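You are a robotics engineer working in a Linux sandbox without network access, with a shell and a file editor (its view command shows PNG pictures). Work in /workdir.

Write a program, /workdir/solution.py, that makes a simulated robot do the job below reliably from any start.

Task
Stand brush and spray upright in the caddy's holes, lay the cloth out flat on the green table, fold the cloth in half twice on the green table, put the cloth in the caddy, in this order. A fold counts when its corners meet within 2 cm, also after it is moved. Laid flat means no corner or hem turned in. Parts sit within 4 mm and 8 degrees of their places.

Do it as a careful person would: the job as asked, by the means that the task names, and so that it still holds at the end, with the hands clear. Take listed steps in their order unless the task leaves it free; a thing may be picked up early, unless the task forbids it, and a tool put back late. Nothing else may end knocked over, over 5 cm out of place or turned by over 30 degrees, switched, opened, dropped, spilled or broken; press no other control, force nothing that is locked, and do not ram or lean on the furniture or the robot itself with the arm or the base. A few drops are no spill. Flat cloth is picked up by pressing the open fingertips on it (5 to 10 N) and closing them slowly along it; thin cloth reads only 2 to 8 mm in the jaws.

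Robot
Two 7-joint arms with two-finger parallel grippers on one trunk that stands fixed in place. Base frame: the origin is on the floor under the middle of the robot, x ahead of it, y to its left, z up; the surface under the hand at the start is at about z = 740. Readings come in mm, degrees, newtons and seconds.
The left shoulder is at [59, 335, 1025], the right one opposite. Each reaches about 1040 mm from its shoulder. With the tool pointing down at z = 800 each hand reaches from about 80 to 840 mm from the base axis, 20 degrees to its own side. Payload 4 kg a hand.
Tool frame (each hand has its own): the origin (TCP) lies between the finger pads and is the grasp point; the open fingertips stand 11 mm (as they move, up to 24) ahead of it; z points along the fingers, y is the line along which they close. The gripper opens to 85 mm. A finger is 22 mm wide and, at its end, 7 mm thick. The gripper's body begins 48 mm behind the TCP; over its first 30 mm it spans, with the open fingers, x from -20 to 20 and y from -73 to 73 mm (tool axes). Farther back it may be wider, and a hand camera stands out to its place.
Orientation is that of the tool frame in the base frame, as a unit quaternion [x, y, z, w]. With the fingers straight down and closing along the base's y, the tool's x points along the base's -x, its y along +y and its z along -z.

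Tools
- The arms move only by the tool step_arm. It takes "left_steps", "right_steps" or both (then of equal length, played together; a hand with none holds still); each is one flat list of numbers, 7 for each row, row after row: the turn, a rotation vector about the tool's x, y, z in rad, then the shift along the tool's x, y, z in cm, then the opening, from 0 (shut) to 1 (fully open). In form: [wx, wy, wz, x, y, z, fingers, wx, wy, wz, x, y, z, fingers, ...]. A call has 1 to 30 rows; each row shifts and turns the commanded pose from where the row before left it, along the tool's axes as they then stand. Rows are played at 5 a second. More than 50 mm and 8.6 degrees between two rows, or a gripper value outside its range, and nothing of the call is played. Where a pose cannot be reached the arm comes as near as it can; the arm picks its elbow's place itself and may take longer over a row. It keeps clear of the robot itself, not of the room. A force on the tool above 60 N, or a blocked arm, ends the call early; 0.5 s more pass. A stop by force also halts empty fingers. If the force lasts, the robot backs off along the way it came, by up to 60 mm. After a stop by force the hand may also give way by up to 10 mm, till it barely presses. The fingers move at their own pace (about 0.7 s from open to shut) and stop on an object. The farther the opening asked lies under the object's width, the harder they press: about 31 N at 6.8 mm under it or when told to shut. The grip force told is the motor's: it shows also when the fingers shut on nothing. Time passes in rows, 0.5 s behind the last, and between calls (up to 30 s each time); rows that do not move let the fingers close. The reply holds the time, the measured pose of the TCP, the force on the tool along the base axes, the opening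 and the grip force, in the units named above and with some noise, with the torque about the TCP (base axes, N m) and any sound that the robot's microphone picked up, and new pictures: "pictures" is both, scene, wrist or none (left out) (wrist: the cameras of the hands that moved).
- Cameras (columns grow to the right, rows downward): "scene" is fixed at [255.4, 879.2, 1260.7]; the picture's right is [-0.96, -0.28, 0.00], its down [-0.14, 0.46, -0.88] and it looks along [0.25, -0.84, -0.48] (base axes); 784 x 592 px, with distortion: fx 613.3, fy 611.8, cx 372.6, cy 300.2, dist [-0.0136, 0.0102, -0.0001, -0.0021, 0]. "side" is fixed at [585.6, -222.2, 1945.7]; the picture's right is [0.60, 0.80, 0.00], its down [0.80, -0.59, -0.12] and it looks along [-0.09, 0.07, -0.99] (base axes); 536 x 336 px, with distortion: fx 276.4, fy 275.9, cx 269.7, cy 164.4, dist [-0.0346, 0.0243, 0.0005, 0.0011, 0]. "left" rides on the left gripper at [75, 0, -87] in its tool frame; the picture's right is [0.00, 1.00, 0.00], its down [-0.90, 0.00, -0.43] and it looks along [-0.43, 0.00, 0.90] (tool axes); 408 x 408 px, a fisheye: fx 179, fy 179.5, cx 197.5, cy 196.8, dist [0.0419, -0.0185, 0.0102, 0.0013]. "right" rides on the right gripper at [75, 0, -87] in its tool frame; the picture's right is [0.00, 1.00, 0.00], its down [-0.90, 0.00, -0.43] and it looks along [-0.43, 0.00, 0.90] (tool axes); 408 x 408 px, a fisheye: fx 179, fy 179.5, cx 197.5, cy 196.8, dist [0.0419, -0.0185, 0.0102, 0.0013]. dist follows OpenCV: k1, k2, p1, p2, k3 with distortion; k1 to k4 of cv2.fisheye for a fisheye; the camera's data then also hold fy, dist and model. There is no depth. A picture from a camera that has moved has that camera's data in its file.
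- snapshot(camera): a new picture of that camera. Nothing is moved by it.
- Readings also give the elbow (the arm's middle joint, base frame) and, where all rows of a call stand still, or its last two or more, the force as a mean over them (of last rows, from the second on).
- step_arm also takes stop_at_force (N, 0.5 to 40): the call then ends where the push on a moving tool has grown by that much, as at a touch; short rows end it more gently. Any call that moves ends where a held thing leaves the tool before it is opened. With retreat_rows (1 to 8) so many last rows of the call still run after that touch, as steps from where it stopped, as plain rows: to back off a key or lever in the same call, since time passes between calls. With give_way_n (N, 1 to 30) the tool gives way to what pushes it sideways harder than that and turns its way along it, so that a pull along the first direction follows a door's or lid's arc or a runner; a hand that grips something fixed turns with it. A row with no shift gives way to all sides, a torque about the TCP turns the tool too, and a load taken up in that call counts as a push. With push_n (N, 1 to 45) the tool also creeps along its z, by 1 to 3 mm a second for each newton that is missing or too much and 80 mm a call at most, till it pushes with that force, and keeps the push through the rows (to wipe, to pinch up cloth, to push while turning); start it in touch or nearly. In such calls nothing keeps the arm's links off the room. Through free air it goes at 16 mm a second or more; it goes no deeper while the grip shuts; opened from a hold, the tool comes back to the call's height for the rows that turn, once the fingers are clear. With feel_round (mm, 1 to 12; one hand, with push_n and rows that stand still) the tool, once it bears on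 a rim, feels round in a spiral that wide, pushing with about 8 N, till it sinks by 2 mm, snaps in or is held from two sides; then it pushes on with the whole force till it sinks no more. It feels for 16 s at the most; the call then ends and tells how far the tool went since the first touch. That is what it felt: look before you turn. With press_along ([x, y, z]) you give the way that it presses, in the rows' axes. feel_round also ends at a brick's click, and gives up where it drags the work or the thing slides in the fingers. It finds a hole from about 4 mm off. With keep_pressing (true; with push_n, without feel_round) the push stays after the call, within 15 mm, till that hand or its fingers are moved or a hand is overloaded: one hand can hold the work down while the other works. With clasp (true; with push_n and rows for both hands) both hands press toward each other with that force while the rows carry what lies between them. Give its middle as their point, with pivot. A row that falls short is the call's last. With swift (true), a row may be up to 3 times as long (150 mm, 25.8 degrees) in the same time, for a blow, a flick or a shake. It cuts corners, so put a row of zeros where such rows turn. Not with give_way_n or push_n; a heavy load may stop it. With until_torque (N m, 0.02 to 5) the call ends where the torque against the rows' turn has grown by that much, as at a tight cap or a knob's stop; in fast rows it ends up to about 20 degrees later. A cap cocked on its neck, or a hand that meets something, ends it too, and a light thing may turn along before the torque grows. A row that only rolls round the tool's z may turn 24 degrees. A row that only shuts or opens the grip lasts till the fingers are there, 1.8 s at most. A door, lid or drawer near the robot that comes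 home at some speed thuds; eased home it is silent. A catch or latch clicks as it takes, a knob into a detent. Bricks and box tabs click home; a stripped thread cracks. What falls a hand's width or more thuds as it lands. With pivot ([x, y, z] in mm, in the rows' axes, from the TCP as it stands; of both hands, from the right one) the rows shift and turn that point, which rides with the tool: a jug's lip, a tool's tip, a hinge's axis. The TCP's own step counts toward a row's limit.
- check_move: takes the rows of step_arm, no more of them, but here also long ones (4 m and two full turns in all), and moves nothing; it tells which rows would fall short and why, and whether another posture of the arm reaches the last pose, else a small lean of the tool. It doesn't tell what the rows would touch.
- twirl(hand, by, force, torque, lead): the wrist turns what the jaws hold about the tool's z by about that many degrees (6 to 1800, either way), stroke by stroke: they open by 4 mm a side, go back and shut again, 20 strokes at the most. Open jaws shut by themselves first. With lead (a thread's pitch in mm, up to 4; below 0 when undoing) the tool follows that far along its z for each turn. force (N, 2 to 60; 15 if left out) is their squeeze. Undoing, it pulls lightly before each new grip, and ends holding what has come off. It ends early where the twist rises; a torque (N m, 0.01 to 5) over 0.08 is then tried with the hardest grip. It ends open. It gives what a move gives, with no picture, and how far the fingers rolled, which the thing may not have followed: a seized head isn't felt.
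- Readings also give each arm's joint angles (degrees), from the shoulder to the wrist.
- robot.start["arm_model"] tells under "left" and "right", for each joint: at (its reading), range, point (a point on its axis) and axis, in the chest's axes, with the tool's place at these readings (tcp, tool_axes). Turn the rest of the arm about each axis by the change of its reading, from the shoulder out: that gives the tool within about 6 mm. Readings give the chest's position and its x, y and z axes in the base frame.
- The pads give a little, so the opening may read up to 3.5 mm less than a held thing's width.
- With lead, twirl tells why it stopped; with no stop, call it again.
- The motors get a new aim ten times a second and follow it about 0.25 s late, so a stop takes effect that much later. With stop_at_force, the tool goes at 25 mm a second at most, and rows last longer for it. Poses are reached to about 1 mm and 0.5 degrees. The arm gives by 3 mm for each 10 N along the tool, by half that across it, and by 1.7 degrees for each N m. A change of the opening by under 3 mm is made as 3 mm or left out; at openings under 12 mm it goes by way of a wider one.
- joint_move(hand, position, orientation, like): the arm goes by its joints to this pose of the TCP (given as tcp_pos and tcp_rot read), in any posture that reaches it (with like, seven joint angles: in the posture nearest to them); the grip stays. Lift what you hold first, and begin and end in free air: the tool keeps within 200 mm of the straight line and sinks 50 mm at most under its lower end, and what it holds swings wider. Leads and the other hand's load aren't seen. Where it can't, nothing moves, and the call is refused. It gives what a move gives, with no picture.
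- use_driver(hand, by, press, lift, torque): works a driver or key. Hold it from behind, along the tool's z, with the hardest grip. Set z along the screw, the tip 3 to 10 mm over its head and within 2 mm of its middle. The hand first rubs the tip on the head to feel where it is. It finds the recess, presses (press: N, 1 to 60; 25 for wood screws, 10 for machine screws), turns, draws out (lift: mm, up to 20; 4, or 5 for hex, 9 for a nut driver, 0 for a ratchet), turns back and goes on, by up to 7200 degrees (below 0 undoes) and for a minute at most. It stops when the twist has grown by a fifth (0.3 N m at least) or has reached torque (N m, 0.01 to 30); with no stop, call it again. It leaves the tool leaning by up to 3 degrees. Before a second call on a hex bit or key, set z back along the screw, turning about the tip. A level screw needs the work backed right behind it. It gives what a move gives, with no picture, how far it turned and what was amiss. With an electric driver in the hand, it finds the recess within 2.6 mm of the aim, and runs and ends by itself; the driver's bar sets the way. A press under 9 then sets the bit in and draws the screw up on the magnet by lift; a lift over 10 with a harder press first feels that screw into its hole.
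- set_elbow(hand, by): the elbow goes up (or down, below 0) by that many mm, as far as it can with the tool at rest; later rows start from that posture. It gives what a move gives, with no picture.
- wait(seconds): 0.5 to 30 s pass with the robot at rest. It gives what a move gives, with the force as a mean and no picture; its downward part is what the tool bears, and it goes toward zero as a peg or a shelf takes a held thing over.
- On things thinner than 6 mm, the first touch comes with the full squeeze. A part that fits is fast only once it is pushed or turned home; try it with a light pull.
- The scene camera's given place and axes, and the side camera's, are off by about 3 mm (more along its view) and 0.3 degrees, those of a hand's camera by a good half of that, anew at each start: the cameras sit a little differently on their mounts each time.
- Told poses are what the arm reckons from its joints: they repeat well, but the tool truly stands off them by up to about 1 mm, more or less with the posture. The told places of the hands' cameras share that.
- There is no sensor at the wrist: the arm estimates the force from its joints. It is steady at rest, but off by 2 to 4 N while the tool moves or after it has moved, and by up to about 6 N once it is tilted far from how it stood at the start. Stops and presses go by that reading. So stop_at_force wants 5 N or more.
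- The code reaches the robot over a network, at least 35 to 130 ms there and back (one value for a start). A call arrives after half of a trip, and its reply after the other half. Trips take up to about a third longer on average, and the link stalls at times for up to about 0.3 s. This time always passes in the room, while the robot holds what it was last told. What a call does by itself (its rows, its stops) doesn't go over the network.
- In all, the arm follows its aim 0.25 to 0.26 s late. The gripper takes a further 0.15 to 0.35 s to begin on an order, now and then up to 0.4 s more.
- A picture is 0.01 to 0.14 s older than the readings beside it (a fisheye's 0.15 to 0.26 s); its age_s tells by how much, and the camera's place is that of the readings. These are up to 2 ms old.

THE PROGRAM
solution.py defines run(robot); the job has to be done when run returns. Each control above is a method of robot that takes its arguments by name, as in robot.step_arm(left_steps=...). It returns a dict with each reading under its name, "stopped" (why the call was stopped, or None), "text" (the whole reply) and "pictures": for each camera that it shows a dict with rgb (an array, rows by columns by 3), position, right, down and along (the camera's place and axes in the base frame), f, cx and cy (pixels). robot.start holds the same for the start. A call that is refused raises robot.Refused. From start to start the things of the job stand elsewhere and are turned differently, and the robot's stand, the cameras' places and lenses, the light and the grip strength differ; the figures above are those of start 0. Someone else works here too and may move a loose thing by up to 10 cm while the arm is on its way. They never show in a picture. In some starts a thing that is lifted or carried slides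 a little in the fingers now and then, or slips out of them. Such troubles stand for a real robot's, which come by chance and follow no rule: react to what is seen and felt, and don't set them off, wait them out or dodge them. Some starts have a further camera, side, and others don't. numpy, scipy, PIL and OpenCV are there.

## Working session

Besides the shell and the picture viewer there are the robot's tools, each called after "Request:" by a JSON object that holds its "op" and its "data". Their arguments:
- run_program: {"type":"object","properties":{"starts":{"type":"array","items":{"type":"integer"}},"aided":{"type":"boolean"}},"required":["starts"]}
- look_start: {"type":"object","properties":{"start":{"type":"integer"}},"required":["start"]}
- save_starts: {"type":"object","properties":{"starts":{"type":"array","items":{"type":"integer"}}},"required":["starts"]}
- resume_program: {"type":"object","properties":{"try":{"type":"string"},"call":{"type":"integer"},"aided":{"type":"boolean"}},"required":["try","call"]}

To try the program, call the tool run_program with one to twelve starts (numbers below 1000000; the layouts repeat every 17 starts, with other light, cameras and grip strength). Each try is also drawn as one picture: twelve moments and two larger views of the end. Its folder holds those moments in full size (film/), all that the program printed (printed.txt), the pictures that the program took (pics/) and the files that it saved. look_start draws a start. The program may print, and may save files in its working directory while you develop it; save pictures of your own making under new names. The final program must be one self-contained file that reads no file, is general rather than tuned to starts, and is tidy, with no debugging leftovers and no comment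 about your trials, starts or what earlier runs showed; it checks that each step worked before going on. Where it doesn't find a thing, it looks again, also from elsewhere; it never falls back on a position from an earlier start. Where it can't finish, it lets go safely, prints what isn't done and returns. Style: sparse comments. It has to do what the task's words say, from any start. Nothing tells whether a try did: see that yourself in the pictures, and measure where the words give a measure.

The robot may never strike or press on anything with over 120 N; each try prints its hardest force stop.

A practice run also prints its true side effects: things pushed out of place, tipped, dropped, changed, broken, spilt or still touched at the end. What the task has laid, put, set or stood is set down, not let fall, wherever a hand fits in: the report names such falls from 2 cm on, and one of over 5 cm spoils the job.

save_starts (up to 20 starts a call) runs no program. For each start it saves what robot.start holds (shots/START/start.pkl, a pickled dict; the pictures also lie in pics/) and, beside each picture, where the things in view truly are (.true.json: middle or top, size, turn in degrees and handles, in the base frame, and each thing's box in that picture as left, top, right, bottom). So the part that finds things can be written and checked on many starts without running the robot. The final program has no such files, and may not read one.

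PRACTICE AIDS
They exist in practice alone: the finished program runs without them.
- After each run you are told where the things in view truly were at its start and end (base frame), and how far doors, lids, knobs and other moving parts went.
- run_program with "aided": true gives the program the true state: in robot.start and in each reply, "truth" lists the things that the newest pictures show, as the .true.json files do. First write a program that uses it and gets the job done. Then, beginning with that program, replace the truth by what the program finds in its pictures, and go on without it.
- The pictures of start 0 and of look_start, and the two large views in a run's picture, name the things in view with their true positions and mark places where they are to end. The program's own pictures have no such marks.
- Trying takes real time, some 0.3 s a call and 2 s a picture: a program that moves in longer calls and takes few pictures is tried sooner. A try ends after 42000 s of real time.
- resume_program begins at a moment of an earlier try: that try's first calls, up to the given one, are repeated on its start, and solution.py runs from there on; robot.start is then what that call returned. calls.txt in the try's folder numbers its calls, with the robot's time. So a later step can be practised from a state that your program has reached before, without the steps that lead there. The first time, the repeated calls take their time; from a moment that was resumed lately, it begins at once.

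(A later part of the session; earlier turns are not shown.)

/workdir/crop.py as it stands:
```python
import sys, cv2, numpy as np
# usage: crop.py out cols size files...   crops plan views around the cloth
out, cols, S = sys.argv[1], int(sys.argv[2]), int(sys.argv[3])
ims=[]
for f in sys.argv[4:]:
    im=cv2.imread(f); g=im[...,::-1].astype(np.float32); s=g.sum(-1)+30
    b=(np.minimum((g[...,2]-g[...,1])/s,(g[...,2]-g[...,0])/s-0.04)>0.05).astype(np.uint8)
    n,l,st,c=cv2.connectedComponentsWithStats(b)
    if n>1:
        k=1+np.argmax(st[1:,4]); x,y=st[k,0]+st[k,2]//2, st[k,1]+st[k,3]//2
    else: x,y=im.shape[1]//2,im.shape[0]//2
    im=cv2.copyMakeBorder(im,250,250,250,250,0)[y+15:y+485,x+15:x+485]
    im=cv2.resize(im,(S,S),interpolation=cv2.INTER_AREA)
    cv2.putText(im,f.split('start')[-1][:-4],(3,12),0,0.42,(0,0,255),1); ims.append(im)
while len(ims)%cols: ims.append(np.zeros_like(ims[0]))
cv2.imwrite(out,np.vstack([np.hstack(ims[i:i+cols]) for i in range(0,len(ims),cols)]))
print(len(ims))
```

View /tmp/a.png

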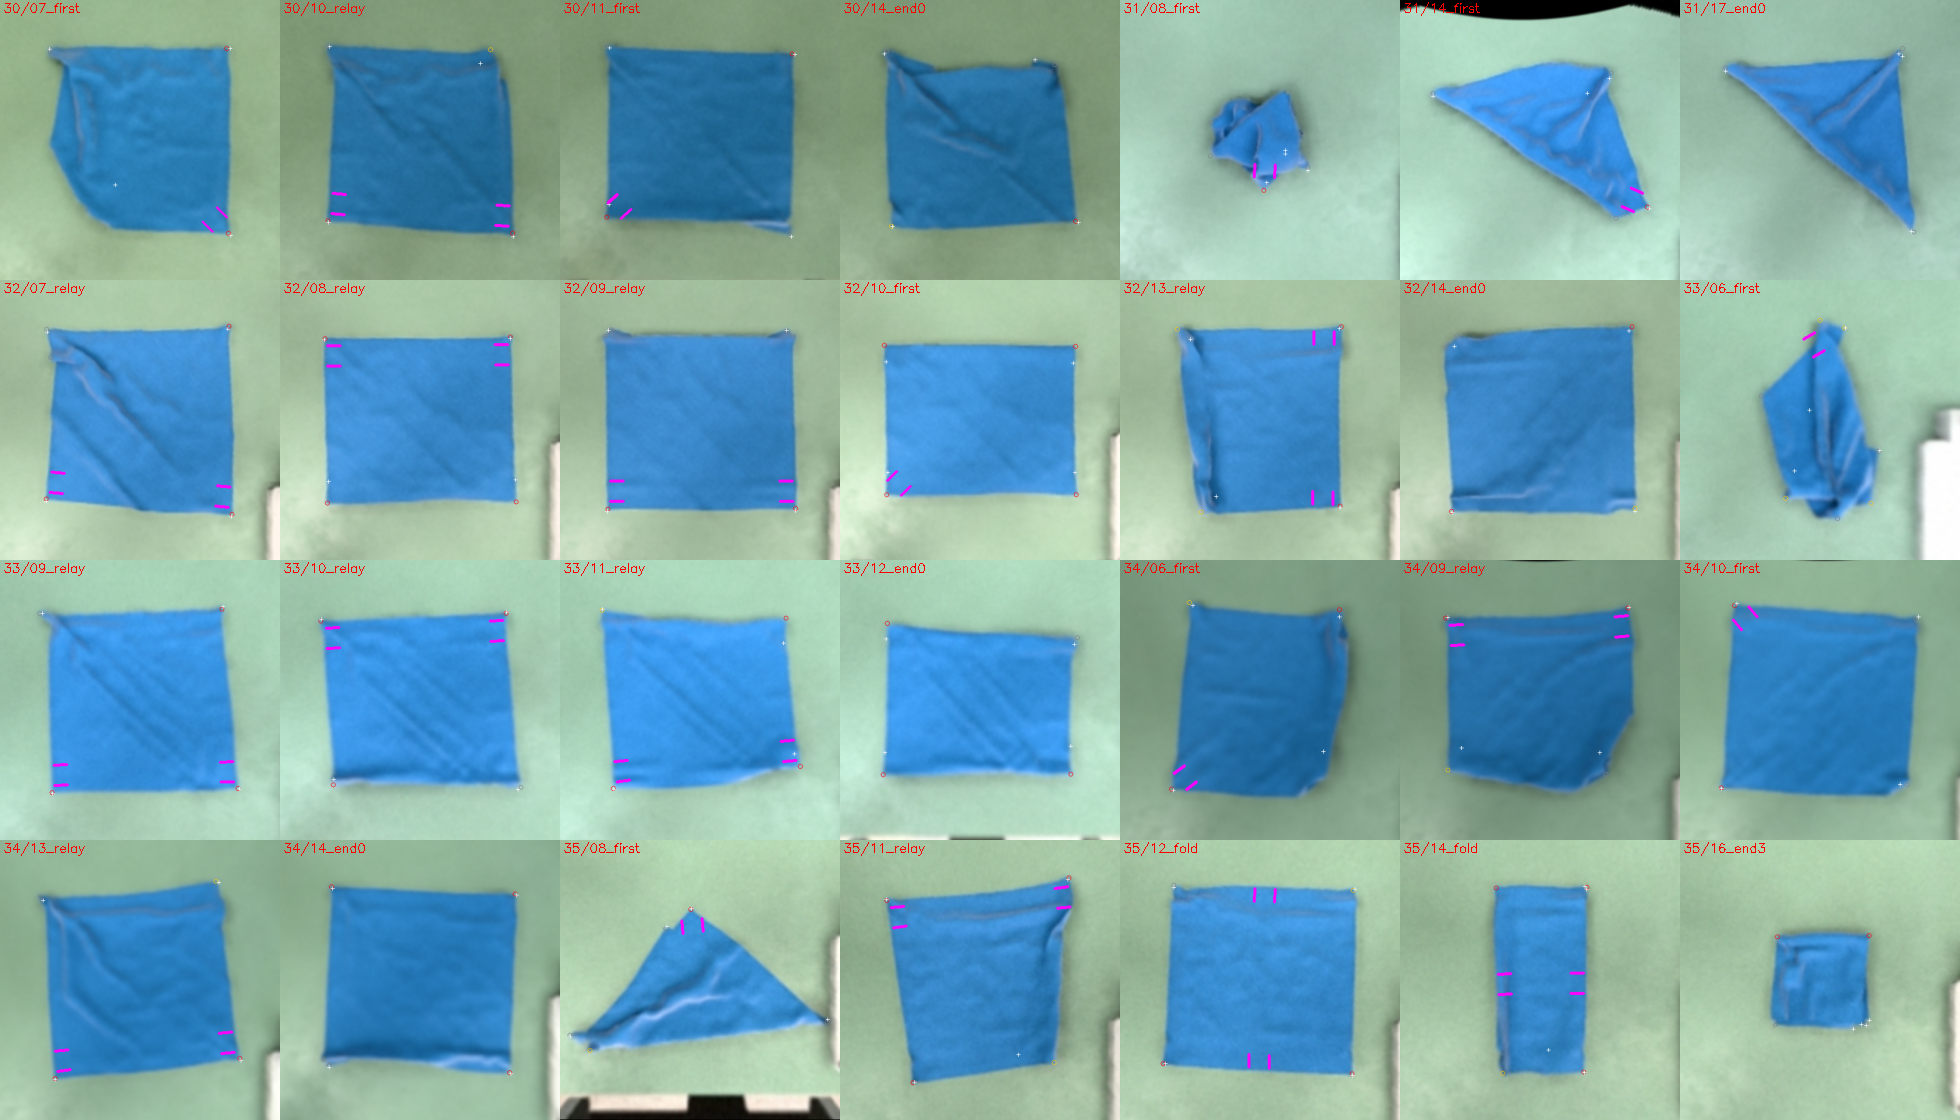

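```bash
cd /workdir && grep -A1 "fold\|hung\|end3\|13 first" runs/016_start35/log.txt | grep "^==" | cut -c1-200; grep "fold\|hung\|13 first" runs/016_start24/log.txt | grep "^==" | cut -c1-200; python3 - <<'E'
import glob,cv2,numpy as np,os
ims=[]
for s in (35,24):
    fs=sorted(glob.glob(f'/workdir/runs/016_start{s}/pics/*scene.png'))
    print(fs)
    for f in fs[-2:]:
        im=cv2.imread(f); g=im[...,::-1].astype(np.float32); S=g.sum(-1)+30
        b=(np.minimum((g[...,2]-g[...,1])/S,(g[...,2]-g[...,0])/S-0.04)>0.07).astype(np.uint8)
        n,l,st,c=cv2.connectedComponentsWithStats(b); k=1+np.argmax(st[1:,4]); x,y=map(int,c[k])
        im=cv2.copyMakeBorder(im,150,150,150,150,0)[y+30:y+250,x+20:x+280]
        ims.append(cv2.resize(im,None,fx=2.5,fy=2.5,interpolation=cv2.INTER_CUBIC))
cv2.imwrite('/tmp/a.png',np.vstack([np.hstack(ims[:2]),np.hstack(ims[2:])]))
E
python3 -c "import mujoco" 2>&1
```

```text
== 12 fold call=114 t=247.1 real=1875 true [[726, 194, 741], [430, 208, 754], [410, -106, 742], [723, -110, 741]] top 755.0 open 0.96
== 13 hung call=121 t=265.8 real=2095 true [[668, -69, 758], [367, -59, 772], [362, -111, 771], [672, -79, 767]] top 912.0 open 0.12
== 14 fold call=125 t=274.6 real=2157 true [[667, -8, 747], [398, 56, 741], [360, -4, 741], [672, -5, 746]] top 768.0 open 0.48
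== 15 hung call=132 t=291.1 real=2326 true [[376, -31, 759], [363, -2, 764], [328, -17, 774], [378, -34, 761]] top 918.0 open 0.09
== 16 end3 call=136 t=300.9 real=2411 true [[429, -31, 743], [423, -10, 741], [431, -23, 753], [438, -37, 741]] top 763.0 open 0.25
== 09 fold call=96 t=200.4 real=1523 true [[720, 157, 742], [722, -158, 741], [417, -161, 746], [414, 154, 742]] top 752.0 open 0.98
== 10 hung call=103 t=220.4 real=1729 true [[686, -139, 764], [671, -143, 761], [367, -135, 759], [379, -100, 741]] top 916.0 open 0.11
== 11 fold call=107 t=230.1 real=1816 true [[688, -39, 741], [671, -48, 744], [369, -45, 741], [408, 2, 742]] top 756.0 open 0.5
== 12 hung call=114 t=247.9 real=2038 true [[378, -83, 759], [375, -91, 780], [333, -62, 755], [368, -56, 766]] top 916.0 open 0.08
== 13 first call=118 t=257.8 real=2125 true [[434, -76, 744], [449, -86, 741], [416, -54, 746], [444, -55, 743]] top 768.0 open 0.26
['/workdir/runs/016_start35/pics/000_scene.png', '/workdir/runs/016_start35/pics/008_scene.png', '/workdir/runs/016_start35/pics/039_scene.png', '/workdir/runs/016_start35/pics/151_scene.png', '/workdir/runs/016_start35/pics/163_scene.png']
['/workdir/runs/016_start24/pics/000_scene.png', '/workdir/runs/016_start24/pics/008_scene.png', '/workdir/runs/016_start24/pics/129_scene.png', '/workdir/runs/016_start24/pics/142_scene.png']
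```

View /tmp/a.png

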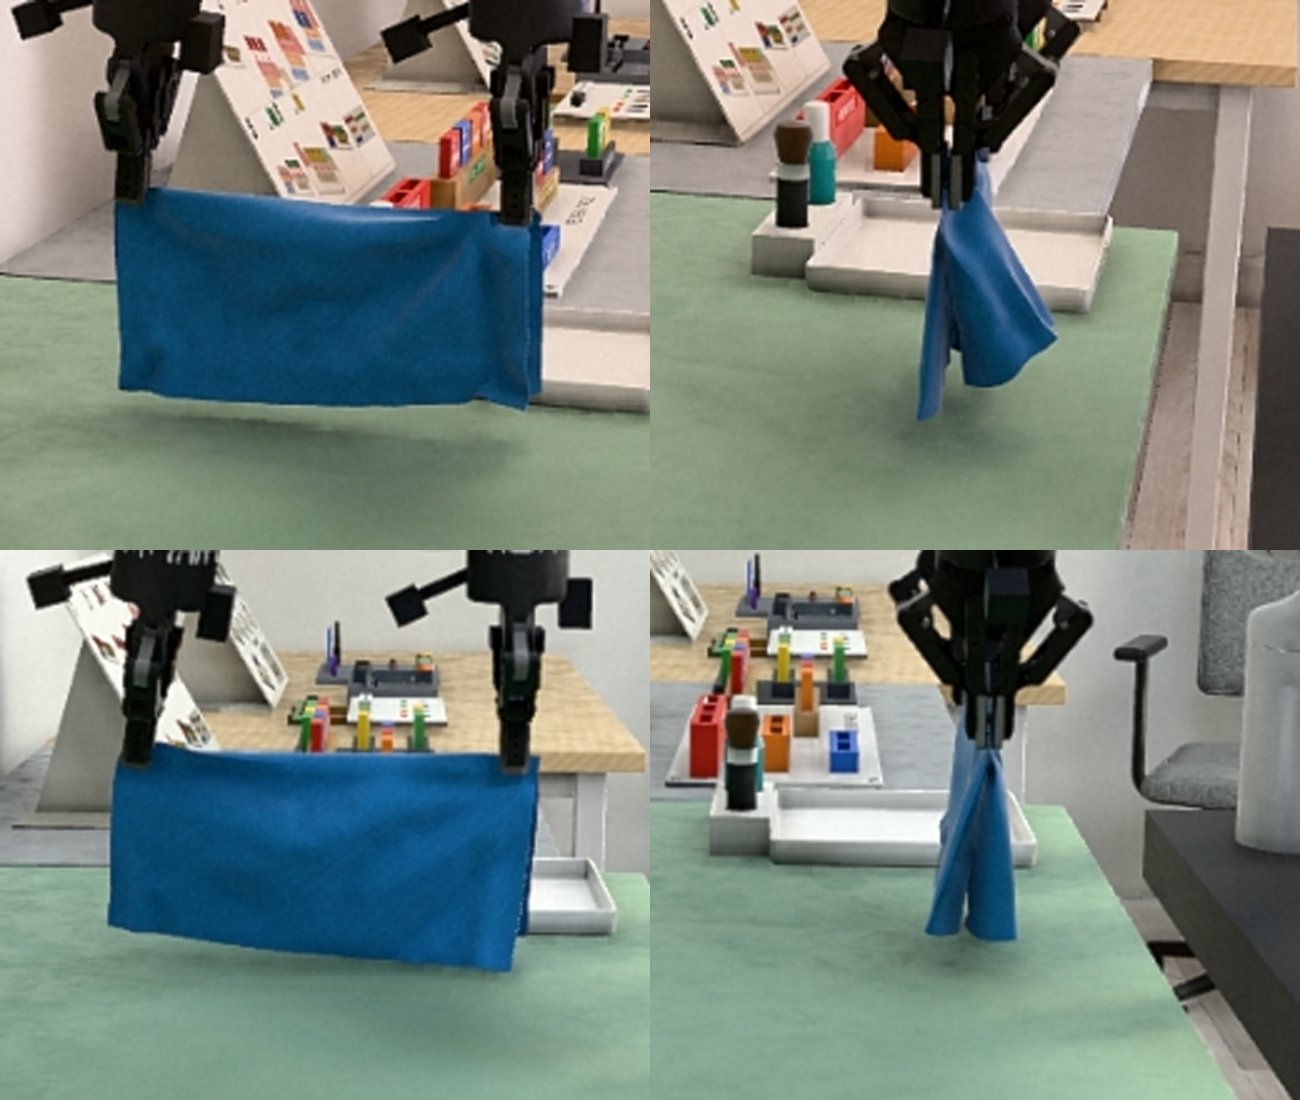

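View /workdir/runs/016_start32/film.png

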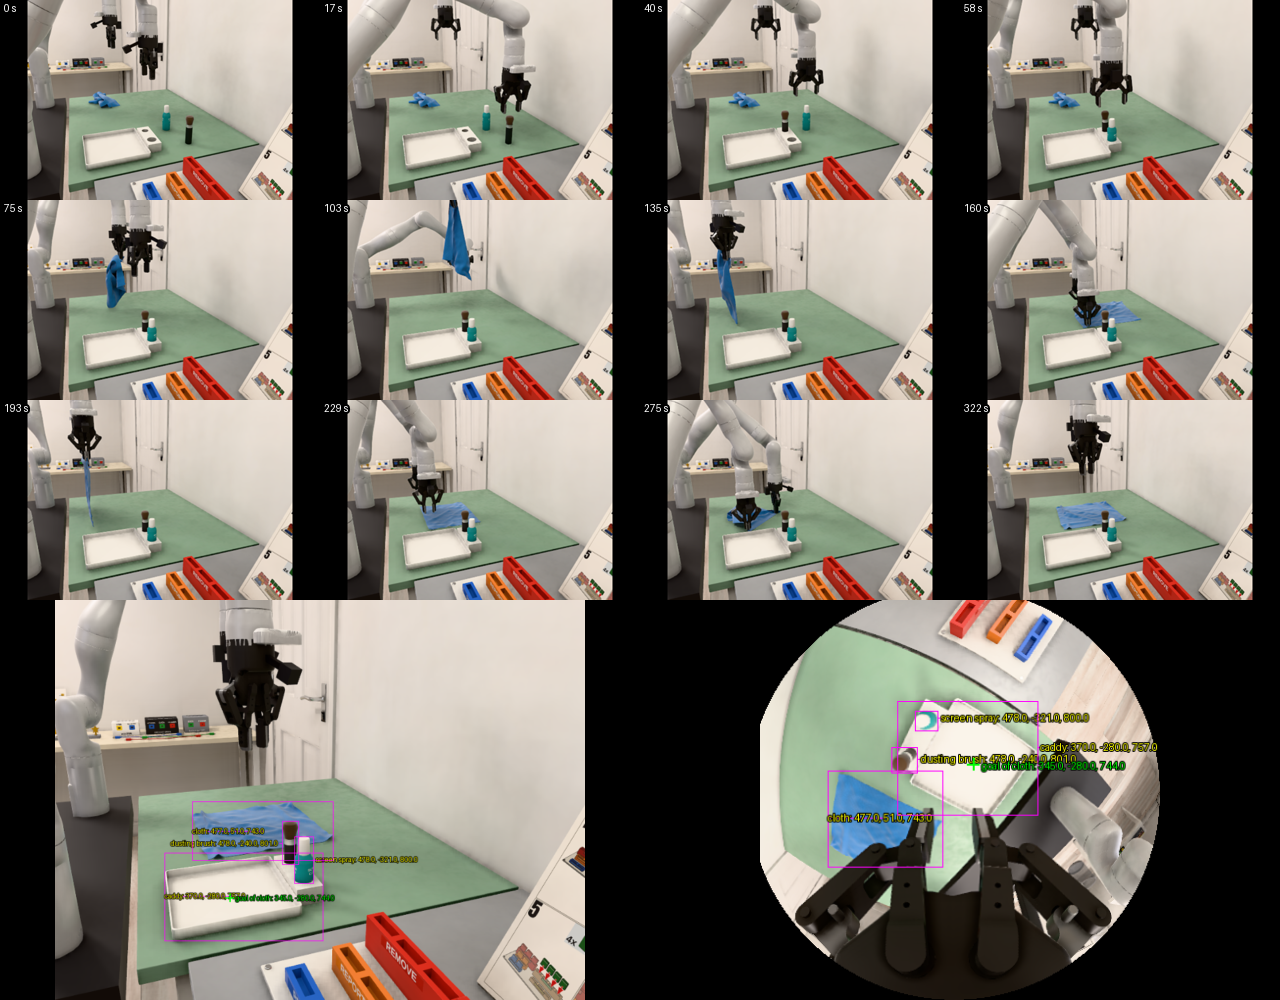

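```bash
cd /workdir && grep "FOLD\|fold\|held\|lifted" runs/007_start16/log.txt | cut -c1-220; grep -A6 "07 fold1" runs/007_start16/log.txt | cut -c1-240; python3 crop.py /tmp/a.png 4 400 runs/007_start16/{07_fold1,09_folded1,10_fold2,12_folded2}.png; ls runs/007_start16/pics | tail -14 | tr '\n' ' '
```

```text
== 07 fold1 call=46 t=106.6 real=1155 true [[704, -148, 750], [395, -148, 741], [390, 166, 748], [700, 158, 752]] top 752.0 open 0.95
== 08 held call=52 t=122.7 real=1320 true [[461, -136, 777], [397, -143, 741], [408, 172, 746], [451, 155, 774]] top 777.0 open 0.44
== 09 folded1 call=55 t=128.9 real=1366 true [[480, -127, 758], [391, -144, 741], [411, 173, 744], [438, 160, 773]] top 773.0 open 0.44
FOLD1 variant 0 tilt 28 left [[-21.0, -3.0], [-48.0, 10.0]] right [[-86.0, 16.0], [3.0, 0.0]]
== 10 fold2 call=55 t=128.9 real=1366 true [[480, -127, 758], [391, -144, 741], [411, 173, 744], [438, 160, 773]] top 773.0 open 0.44
== 11 lifted call=61 t=138.6 real=1447 true [[479, -123, 758], [390, -137, 741], [462, 76, 784], [432, 64, 811]] top 857.0 open 0.28
== 12 folded2 call=66 t=146.6 real=1512 true [[463, -145, 752], [378, -139, 741], [392, -86, 766], [417, -123, 788]] top 794.0 open 0.21
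FOLD2 variant 1
== 07 fold1 call=46 t=106.6 real=1155 true [[704, -148, 750], [395, -148, 741], [390, 166, 748], [700, 158, 752]] top 752.0 open 0.95
     area 1.034 whole True [[ 394.  -144.2] a87 r[309, 309] b1.6 w0.98] [[ 699.2 -146. ] a74 r[49, 69] b0.7 w0.34] [[700.7 160.3] a80 r[309, 41] b0.5 w0.46] [[390.3 169.8] a83 r[309, 309] b1.1 w0.88]
  #47 t=110.5  | l [676.6, 137.5, 767.0] F[-1.0, -0.8, 2.2] w40.3 g0.0 j[17, 62, -1, 56, 1, 62, -62] | r [674.4, -121.7, 766.2] F[0.3, 0.1, 0.9] w38.9 g0.0 j[-3, 82, -80, 54, -103, -87, 85]
  #48 t=117.9 {'push_n': 7} | l [677.7, 135.5, 765.8] F[-0.4, -2.6, 6.3] w5.8 g2.7 j[17, 62, -1, 57, 1, 61, -62] | r [675.0, -119.8, 766.1] F[-0.7, 2.7, 6.4] w5.0 g1.8 j[-3, 82, -80, 54, -103, -87, 85]
  #49 t=119.3  | l [676.7, 134.4, 765.8] F[-0.7, -4.2, 2.0] w1.4 g44.7 j[17, 62, -1, 57, 1, 62, -62] | r [673.6, -119.2, 766.6] F[0.6, 3.6, 1.6] w2.5 g44.4 j[-3, 82, -80, 54, -103, -87, 85]
  #50 t=122.7  | l [423.6, 141.3, 772.5] F[0.7, -10.4, 0.5] w1.4 g44.6 j[63, 41, 32, 138, 9, -17, -95] | r [428.1, -117.9, 773.2] F[0.0, 9.0, 1.1] w2.5 g44.8 j[-1, 69, -72, 132, -73, -81, 1]
== 08 held call=52 t=122.7 real=1320 true [[461, -136, 777], [397, -143, 741], [408, 172, 746], [451, 155, 774]] top 777.0 open 0.44
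4
069_scene.json 069_scene.png 070_left.json 070_left.png 073_left.json 073_left.png 079_scene.json 079_scene.png 080_left.json 080_left.png 082_left.json 082_left.png 086_right.json 086_right.png 
```

View /tmp/a.png

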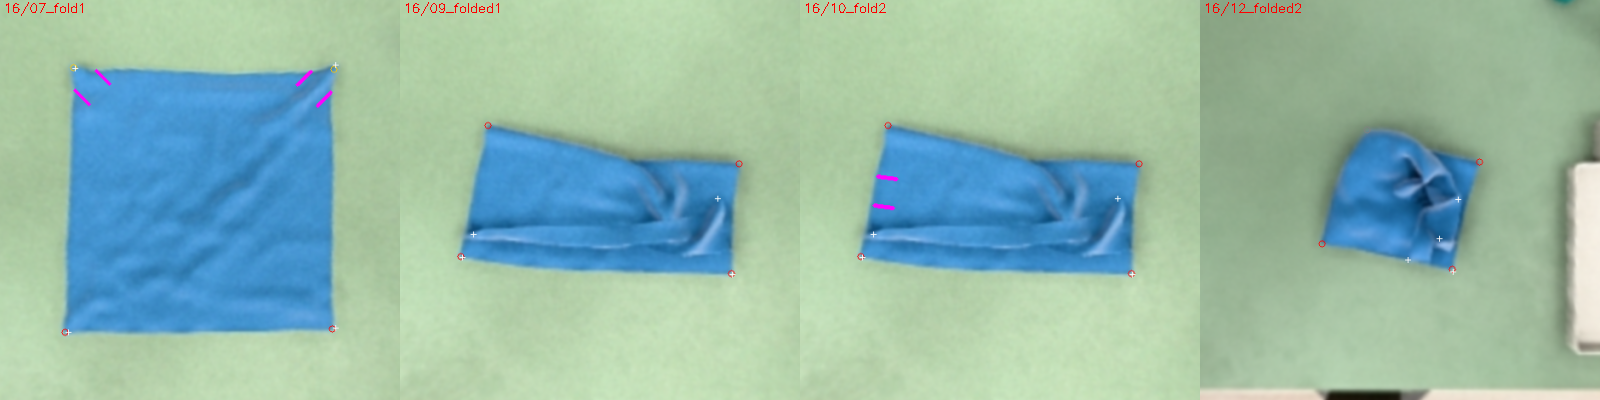

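```bash
cd /workdir; ls; wc -l base.py motion.py geom.py shape.py see.py hang.py dbg.py hands.py items.py cloth.py job.py; cat mk.sh
```

```text
__pycache__
b2.py
b3.py
brief.py
crop.py
dev
mk.sh
mont.py
pics
runs
shots
show_truth.py
solution.py
start0
0 total
#!/bin/sh
cd /workdir/dev; cat "$@" > ../solution.py; python3 -m py_compile ../solution.py && echo ok; datewc: base.py: No such file or directory
wc: motion.py: No such file or directory
wc: geom.py: No such file or directory
wc: shape.py: No such file or directory
wc: see.py: No such file or directory
wc: hang.py: No such file or directory
wc: dbg.py: No such file or directory
wc: hands.py: No such file or directory
wc: items.py: No such file or directory
wc: cloth.py: No such file or directory
wc: job.py: No such file or directory
```

```bash
cd /workdir; cat base.py motion.py geom.py shape.py
```

```text
cat: base.py: No such file or directory
cat: motion.py: No such file or directory
cat: geom.py: No such file or directory
cat: shape.py: No such file or directory
```

```bash
cd /workdir; cat cloth.py
```

```text
cat: cloth.py: No such file or directory
```

```bash
cd /workdir; cat job.py dbg.py hands.py
```

```text
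cat: job.py: No such file or directory
cat: dbg.py: No such file or directory
cat: hands.py: No such file or directory
```

```bash
cd /workdir/dev; wc -l base.py motion.py geom.py shape.py see.py hang.py dbg.py hands.py items.py cloth.py job.py; cat base.py motion.py geom.py shape.py
```

```text
   83 base.py
  100 motion.py
   67 geom.py
  134 shape.py
  219 see.py
   39 hang.py
   86 dbg.py
   82 hands.py
  190 items.py
  290 cloth.py
   66 job.py
 1356 total
import math
import numpy as np
import cv2
from scipy import ndimage
from scipy.spatial.transform import Rotation as Rot

HANDS = ("left", "right")
UP = np.array([0.0, 0.0, 1.0])
R_DOWN = np.diag([-1.0, 1.0, -1.0])
TOP = 740.0
SIDE = 310.0


def vec(*a):
    return np.array(a, float)


def unit(v):
    v = np.asarray(v, float)
    return v / (np.linalg.norm(v) + 1e-12)


def norm(v):
    return float(np.linalg.norm(v))


def rot(axis, deg):
    return Rot.from_rotvec(unit(axis) * math.radians(deg)).as_matrix()


class Cam:
    def __init__(self, pic):
        self.rgb = np.ascontiguousarray(pic["rgb"])
        self.p = np.array(pic["position"], float)
        u, _, vt = np.linalg.svd(np.array([pic["right"], pic["down"], pic["along"]], float))
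        self.R = u @ vt
        self.f = np.array([pic["f"], pic.get("fy", pic["f"])], float)
        self.c = np.array([pic["cx"], pic["cy"]], float)
        self.fish = pic.get("model") == "fisheye"
        self.k = np.zeros(5)
        k = np.ravel(pic.get("dist", []))
        self.k[:len(k)] = k
        self.h, self.w = self.rgb.shape[:2]

    def _bend(self, t):
        k, s = self.k, t * t
        return t * (1 + s * (k[0] + s * (k[1] + s * (k[2] + s * k[3]))))

    def _warp(self, xy):
        k = self.k
        x, y = xy[..., 0], xy[..., 1]
        s = np.minimum(x * x + y * y, 3.0)
        g = 1 + s * (k[0] + s * (k[1] + s * k[4]))
        return np.stack([x * g + 2 * k[2] * x * y + k[3] * (s + 2 * x * x),
                         y * g + k[2] * (s + 2 * y * y) + 2 * k[3] * x * y], -1)

    def project(self, P):
        q = (np.asarray(P, float) - self.p) @ self.R.T
        if self.fish:
            r = np.hypot(q[..., 0], q[..., 1]) + 1e-9
            xy = q[..., :2] * (self._bend(np.minimum(np.arctan2(r, q[..., 2]), 1.6)) / r)[..., None]
        else:
            xy = self._warp(q[..., :2] / np.maximum(q[..., 2:], 1e-3))
        return xy * self.f + self.c

    def rays(self, uv):
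        xy = (np.asarray(uv, float) - self.c) / self.f
        if self.fish:
            r = np.hypot(xy[..., 0], xy[..., 1]) + 1e-9
            grid = np.linspace(0, 1.7, 600)
            t = np.interp(r, self._bend(grid), grid)
            q = np.concatenate([xy * (np.sin(t) / r)[..., None], np.cos(t)[..., None]], -1)
        else:
            g = xy.copy()
            for _ in range(6):
                g += xy - self._warp(g)
            q = np.concatenate([g, np.ones_like(g[..., :1])], -1)
            q /= np.linalg.norm(q, axis=-1, keepdims=True)
        return q @ self.R

    def on_plane(self, uv, z):
        d = self.rays(uv)
        return self.p + d * ((z - self.p[2]) / np.minimum(d[..., 2], -1e-3))[..., None]


SHOULDER = {"left": vec(59, 335), "right": vec(59, -335)}
OUT = {"left": 1, "right": -1}
INWARD = {"left": 270, "right": 90}
REST = {"rows": 2}


def pose_rot(a):
    lean = Rot.from_rotvec(np.radians([a[2], a[1], 0.0])).as_matrix()
    return rot(UP, a[0]) @ R_DOWN @ lean


def pose_angles(R, near):
    z = R.T @ -UP
    s = math.hypot(z[0], z[1])
    t = math.degrees(math.atan2(s, z[2])) / max(s, 1e-9)
    pitch, roll = -z[0] * t, z[1] * t
    flat = R @ pose_rot((0, pitch, roll)).T
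    yaw = math.degrees(math.atan2(flat[1, 0], flat[0, 0]))
    return vec(near + (yaw - near + 180) % 360 - 180, pitch, roll)


def to(p=None, a=None, w=None):
    return {"p": p, "a": a, "w": w}


class Arms:
    def __init__(self, robot):
        self.robot = robot
        self.p, self.R, self.a, self.w = {}, {}, {h: vec(0, 0, 0) for h in HANDS}, {}
        self.read(robot.start)
        for h in HANDS:
            self.w[h] = min(85.0, self.width(h))
            az = self.azimuth(h, self.p[h])
            j7 = self.last[h + "_joint angles"][6] * (1 if h == "left" else -1)
            self.a[h] = pose_angles(self.R[h], az + 180 - j7)

    @staticmethod
    def azimuth(h, p):
        d = p[:2] - SHOULDER[h]
        return math.degrees(math.atan2(d[1], d[0]))

    def read(self, r):
        self.last = r
        for h in HANDS:
            self.p[h] = vec(*r[h + "_tcp_pos"])
            self.R[h] = Rot.from_quat(r[h + "_tcp_rot"]).as_matrix()
            self.a[h] = pose_angles(self.R[h], self.a[h][0])
        return r

    def width(self, h):
        return self.last[h + "_width"]

    def force(self, h):
        return vec(*self.last[h + "_force"])

    def look(self, name):
        return Cam(self.robot.snapshot(camera=name)["pictures"][name])

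    def move(self, *legs, speed=230.0, **opts):
        """Each leg is a dict of hand -> to(...), with optional 'rows' or 'speed'."""
        hands = [h for h in HANDS if any(h in leg for leg in legs)]
        at = {h: (self.p[h], self.a[h], self.w[h]) for h in hands}
        path = {h: [] for h in hands}
        for leg in legs:
            goal, n = {}, leg.get("rows", 1)
            for h in hands:
                t = leg.get(h, to())
                p = at[h][0] if t["p"] is None else np.array(t["p"], float)
                a = at[h][1] if t["a"] is None else np.pad(np.ravel(t["a"]).astype(float), (0, 3))[:3]
                goal[h] = (p, a, at[h][2] if t["w"] is None else t["w"])
                n = max(n, math.ceil(norm(p - at[h][0]) / min(47.0, leg.get("speed", speed) / 5)),
                        math.ceil((norm(a[1:] - at[h][1][1:]) ** 2 * 1.2 + (a[0] - at[h][1][0]) ** 2) ** 0.5 / 7.6))
            for h in hands:
                for i in range(1, n + 1):
                    path[h].append(tuple(u + (v - u) * i / n for u, v in zip(at[h], goal[h])))
            at = goal
        total = len(path[hands[0]])
        size = math.ceil(total / math.ceil(total / 30))
        prev = {h: (self.p[h], self.R[h]) for h in hands}
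        for k in range(0, total, size):
            steps = {}
            for h in hands:
                p0, R0 = prev[h]
                rows = []
                for p, a, w in path[h][k:k + size]:
                    R = pose_rot(a)
                    turn, shift = Rot.from_matrix(R0.T @ R).as_rotvec(), R0.T @ (p - p0) / 10
                    rows += [*turn, *shift, min(1.0, max(0.0, w / 85))]
                    p0, R0 = p, R
                prev[h] = (p0, R0)
                steps[h + "_steps"] = [round(float(x), 5) for x in rows]
            r = self.robot.step_arm(**steps, **opts)
            for h in hands:
                _, self.a[h], self.w[h] = path[h][min(total, k + size) - 1]
            self.read(r)
            if r["stopped"]:
                break
        return r


TIP = 24.0


def P(xy, z):
    return vec(xy[0], xy[1], z)


def heading(d):
    return math.degrees(math.atan2(d[1], d[0]))


def toward(deg):
    return vec(math.cos(math.radians(deg)), math.sin(math.radians(deg)))


def wrap(deg):
    return (deg + 180) % 360 - 180


def perp(d):
    return vec(-d[1], d[0])


def other(h):
    return "right" if h == "left" else "left"


def leaned(yaw, lean):
    """Angles of a tool whose fingers point along the horizontal vector lean, by its length in degrees."""
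    t = pose_rot((yaw, 0, 0)).T @ P(lean, 0)
    return vec(yaw, t[0], -t[1])


def in_reach(h, tip, a):
    z = pose_rot(a)[:, 2]
    d = tip - (310 + TIP) * z - P(SHOULDER[h], 1025)
    L = norm(d)
    if not 265 < L < 715:
        return False
    rise = math.asin(d[2] / L) - math.acos((L * L + 314 ** 2 - 421 ** 2) / (2 * L * 314))
    return P(unit(d[:2]) * math.cos(rise), math.sin(rise)) @ z > math.cos(math.radians(110))


def tip_to(h, tip, yaw, w=None, lean=(0, 0)):
    """Fingertips to a point; the tool leans outward or inward as far as the reach asks for."""
    out = unit(tip[:2] - SHOULDER[h])
    ways = (leaned(yaw, vec(*lean) + out * deg) for deg in sorted(range(-24, 64, 3), key=abs))
    a = next((a for a in ways if in_reach(h, tip, a)), leaned(yaw, vec(*lean)))
    return to(tip - TIP * pose_rot(a)[:, 2], a, w)


def yaw_margin(h, xy, yaw):
    return 180 - abs(yaw - Arms.azimuth(h, xy) - 180)


def pick_yaw(h, xy, yaw, step=180, then=None, now=None, shun=()):
    """Of the equivalent yaws, one that keeps the camera off the shunned places and the wrist off its ends,
    also after a later (place, turn)."""
    def worth(y):
        m = yaw_margin(h, xy, y)
        if then is not None:
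            m = min(m, yaw_margin(h, then[0], y + then[1]))
        blocked = any(norm(xy[:2] - toward(y) * 75 - p) < 60 for p in shun)
        return min(m, 30) - (0 if now is None else abs(y - now) / 20) + m / 100 - 25 * blocked
    return max((yaw % step + step * k for k in range(-360 // step, 720 // step)), key=worth)


def plan_grid(box, z, res):
    X, Y = np.meshgrid(np.arange(box[0], box[1], res), np.arange(box[2], box[3], res), indexing="ij")
    return np.stack([X, Y, np.full(X.shape, z)], -1)


def plan_view(cam, box, z, res=1.0):
    uv = cam.project(plan_grid(box, z, res)).astype(np.float32)
    return cv2.remap(cam.rgb, uv[..., 0], uv[..., 1], cv2.INTER_LINEAR).astype(np.float32)


def blueness(f):
    s = f.sum(-1) + 30
    return np.minimum((f[..., 2] - f[..., 1]) / s, (f[..., 2] - f[..., 0]) / s - 0.04)


def disc(r):
    return cv2.getStructuringElement(cv2.MORPH_ELLIPSE, (2 * r + 1, 2 * r + 1))


def fit_line(q):
    m = q.mean(0)
    d = np.linalg.eigh(np.cov((q - m).T))[1][:, 1]
    return m, d * (1 if d @ (q[-1] - q[0]) >= 0 else -1)


def cross_lines(a, b):
    return a[0] + a[1] * np.linalg.solve(np.array([a[1], -b[1]]).T, b[0] - a[0])[0]


class Corner:
    def __init__(self, c, seen, i):
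        n = len(c)
        self.i, self.sides, self.runs, lines = i, [], [], []
        for sg in (1, -1):
            q = c[(i + sg * np.arange(5, min(310, n // 2))) % n]
            k = 12
            while k + 4 <= len(q):
                m, d = fit_line(q[:k + 4])
                if np.abs((q[:k + 4] - m) @ perp(d)).max() > 1.3 + k / 60:
                    break
                k += 4
            lines.append(fit_line(q[:min(k, 45)]))
            self.sides.append(lines[-1][1])
            self.runs.append(k + 5)
        self.angle = math.degrees(math.acos(np.clip(self.sides[0] @ self.sides[1], -1, 1)))
        self.tip, self.blunt = c[i], 8.0
        if 25 < self.angle < 150:
            x = cross_lines(*lines)
            self.blunt = float(np.linalg.norm(c[(i + np.arange(-8, 9)) % n] - x, axis=1).min())
            if self.blunt < 7:
                self.tip = x
        self.inward = unit(perp(self.sides[0]) - perp(self.sides[1]) + self.sides[0] + self.sides[1])
        self.seen = bool(seen[(i + np.arange(-25, 26)) % n].all())
        self.worth = (math.exp(-((self.angle - 89) / 16) ** 2) * min(1, min(self.runs) / 55) ** 1.5
                      * (0.7 + 0.3 * min(1, max(self.runs) / 80)) / (1 + (self.blunt / 5.5) ** 4) * self.seen)


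class Shape:
    """The cloth's outline on the table's plane, with its corners."""

    def __init__(self, cam, box, z):
        self.origin = vec(box[0], box[2])
        self.image = cv2.GaussianBlur(plan_view(cam, box, z), (0, 0), 1.0)
        blue = blueness(self.image) > 0.048
        mask = cv2.morphologyEx(blue.astype(np.uint8), cv2.MORPH_CLOSE, disc(1))
        found = cv2.findContours(mask, cv2.RETR_EXTERNAL, cv2.CHAIN_APPROX_NONE)[0]
        best = max(found, key=cv2.contourArea, default=None)
        self.area = 0.0 if best is None else cv2.contourArea(best)
        self.corners, self.whole = [], False
        if self.area < 600:
            self.area = 0.0
            return
        self.mask = cv2.drawContours(np.zeros_like(mask), [best], -1, 1, -1)
        c = best[:, 0, ::-1].astype(float)
        if np.sum(c[:, 0] * np.roll(c[:, 1], -1) - c[:, 1] * np.roll(c[:, 0], -1)) < 0:
            c = c[::-1]
        c = sum(np.roll(c, k, 0) for k in (-1, 0, 1)) / 3
        c = np.r_[c, c[:1]]
        s = np.r_[0, np.cumsum(np.linalg.norm(np.diff(c, axis=0), axis=1))]
        c = np.stack([np.interp(np.arange(0, s[-1]), s, c[:, k]) for k in (0, 1)], -1)
        light = self.image.sum(-1)
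        hidden = (light < 0.3 * np.median(light[light > 90])) & (cv2.dilate(self.mask, disc(2)) == 0)
        hidden[[0, -1]] = hidden[:, [0, -1]] = True
        hidden = cv2.dilate(hidden.astype(np.uint8), disc(9))
        seen = hidden[tuple(np.round(c).astype(int).T)] == 0
        self.whole = bool(seen.all())
        self.c = c = c + self.origin
        self.centre = np.argwhere(self.mask).mean(0) + self.origin
        a, b = np.roll(c, -12, 0) - c, np.roll(c, 12, 0) - c
        inner = np.degrees(np.arctan2(a[:, 0] * b[:, 1] - a[:, 1] * b[:, 0], (a * b).sum(1))) % 360
        least = np.min([np.roll(inner, k) for k in range(-9, 10)], 0)
        self.corners = [Corner(c, seen, i) for i in np.flatnonzero((inner == least) & (inner < 145))]

    def covers(self, pts):
        k = np.round(np.asarray(pts) - self.origin).astype(int).reshape(-1, 2)
        inside = ((k >= 0) & (k < self.mask.shape)).all(1)
        return np.where(inside, self.mask[tuple(np.clip(k, 0, np.array(self.mask.shape) - 1).T)], 0)

    def footing(self, xy, yaw, width):
        """The smaller share of a fingertip that would stand on cloth."""
        d = toward(yaw)
        along = np.arange(-10, 11, 2.0)[:, None] * d
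        return min(self.covers(xy + along + perp(d) * s * (width / 2 + 3.5)).mean() for s in (1, -1))

    def rim(self, xy, inward):
        """Where a line through a point near the outline enters the cloth."""
        line = xy + np.arange(-20, 25, 0.5)[:, None] * inward
        return line[np.argmax(self.covers(line))]

    def beyond(self, earlier):
        """The area that lies outside an earlier outline."""
        return int((self.mask & (1 - cv2.dilate(earlier.mask, disc(7)))).sum()) if self.area else math.inf

    def middle_lines(self):
        corners = self.quad()[0]
        middles = (corners + np.roll(corners, 1, 0)) / 2
        return [(middles[k], middles[k - 2]) for k in range(4)]

    def quad(self):
        """The four outermost corners, counterclockwise, and how far the outline strays from their sides."""
        box = cv2.boxPoints(cv2.minAreaRect(self.c.astype(np.float32))).astype(float)
        box = box[np.argsort([heading(p - self.centre) for p in box])]
        pts = []
        for k in range(4):
            out = unit(unit(box[k] - box[k - 1]) + unit(box[k] - box[(k + 1) % 4]))
            p = self.c[np.argmax(self.c @ out)]
            near = [q.tip for q in self.corners if norm(q.tip - p) < 8]
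            pts.append(near[0] if near else p)
        pts = np.array(pts)
        poly = pts.astype(np.float32)
        stray = max(abs(cv2.pointPolygonTest(poly, (float(x), float(y)), True)) for x, y in self.c[::3])
        return pts, stray
```

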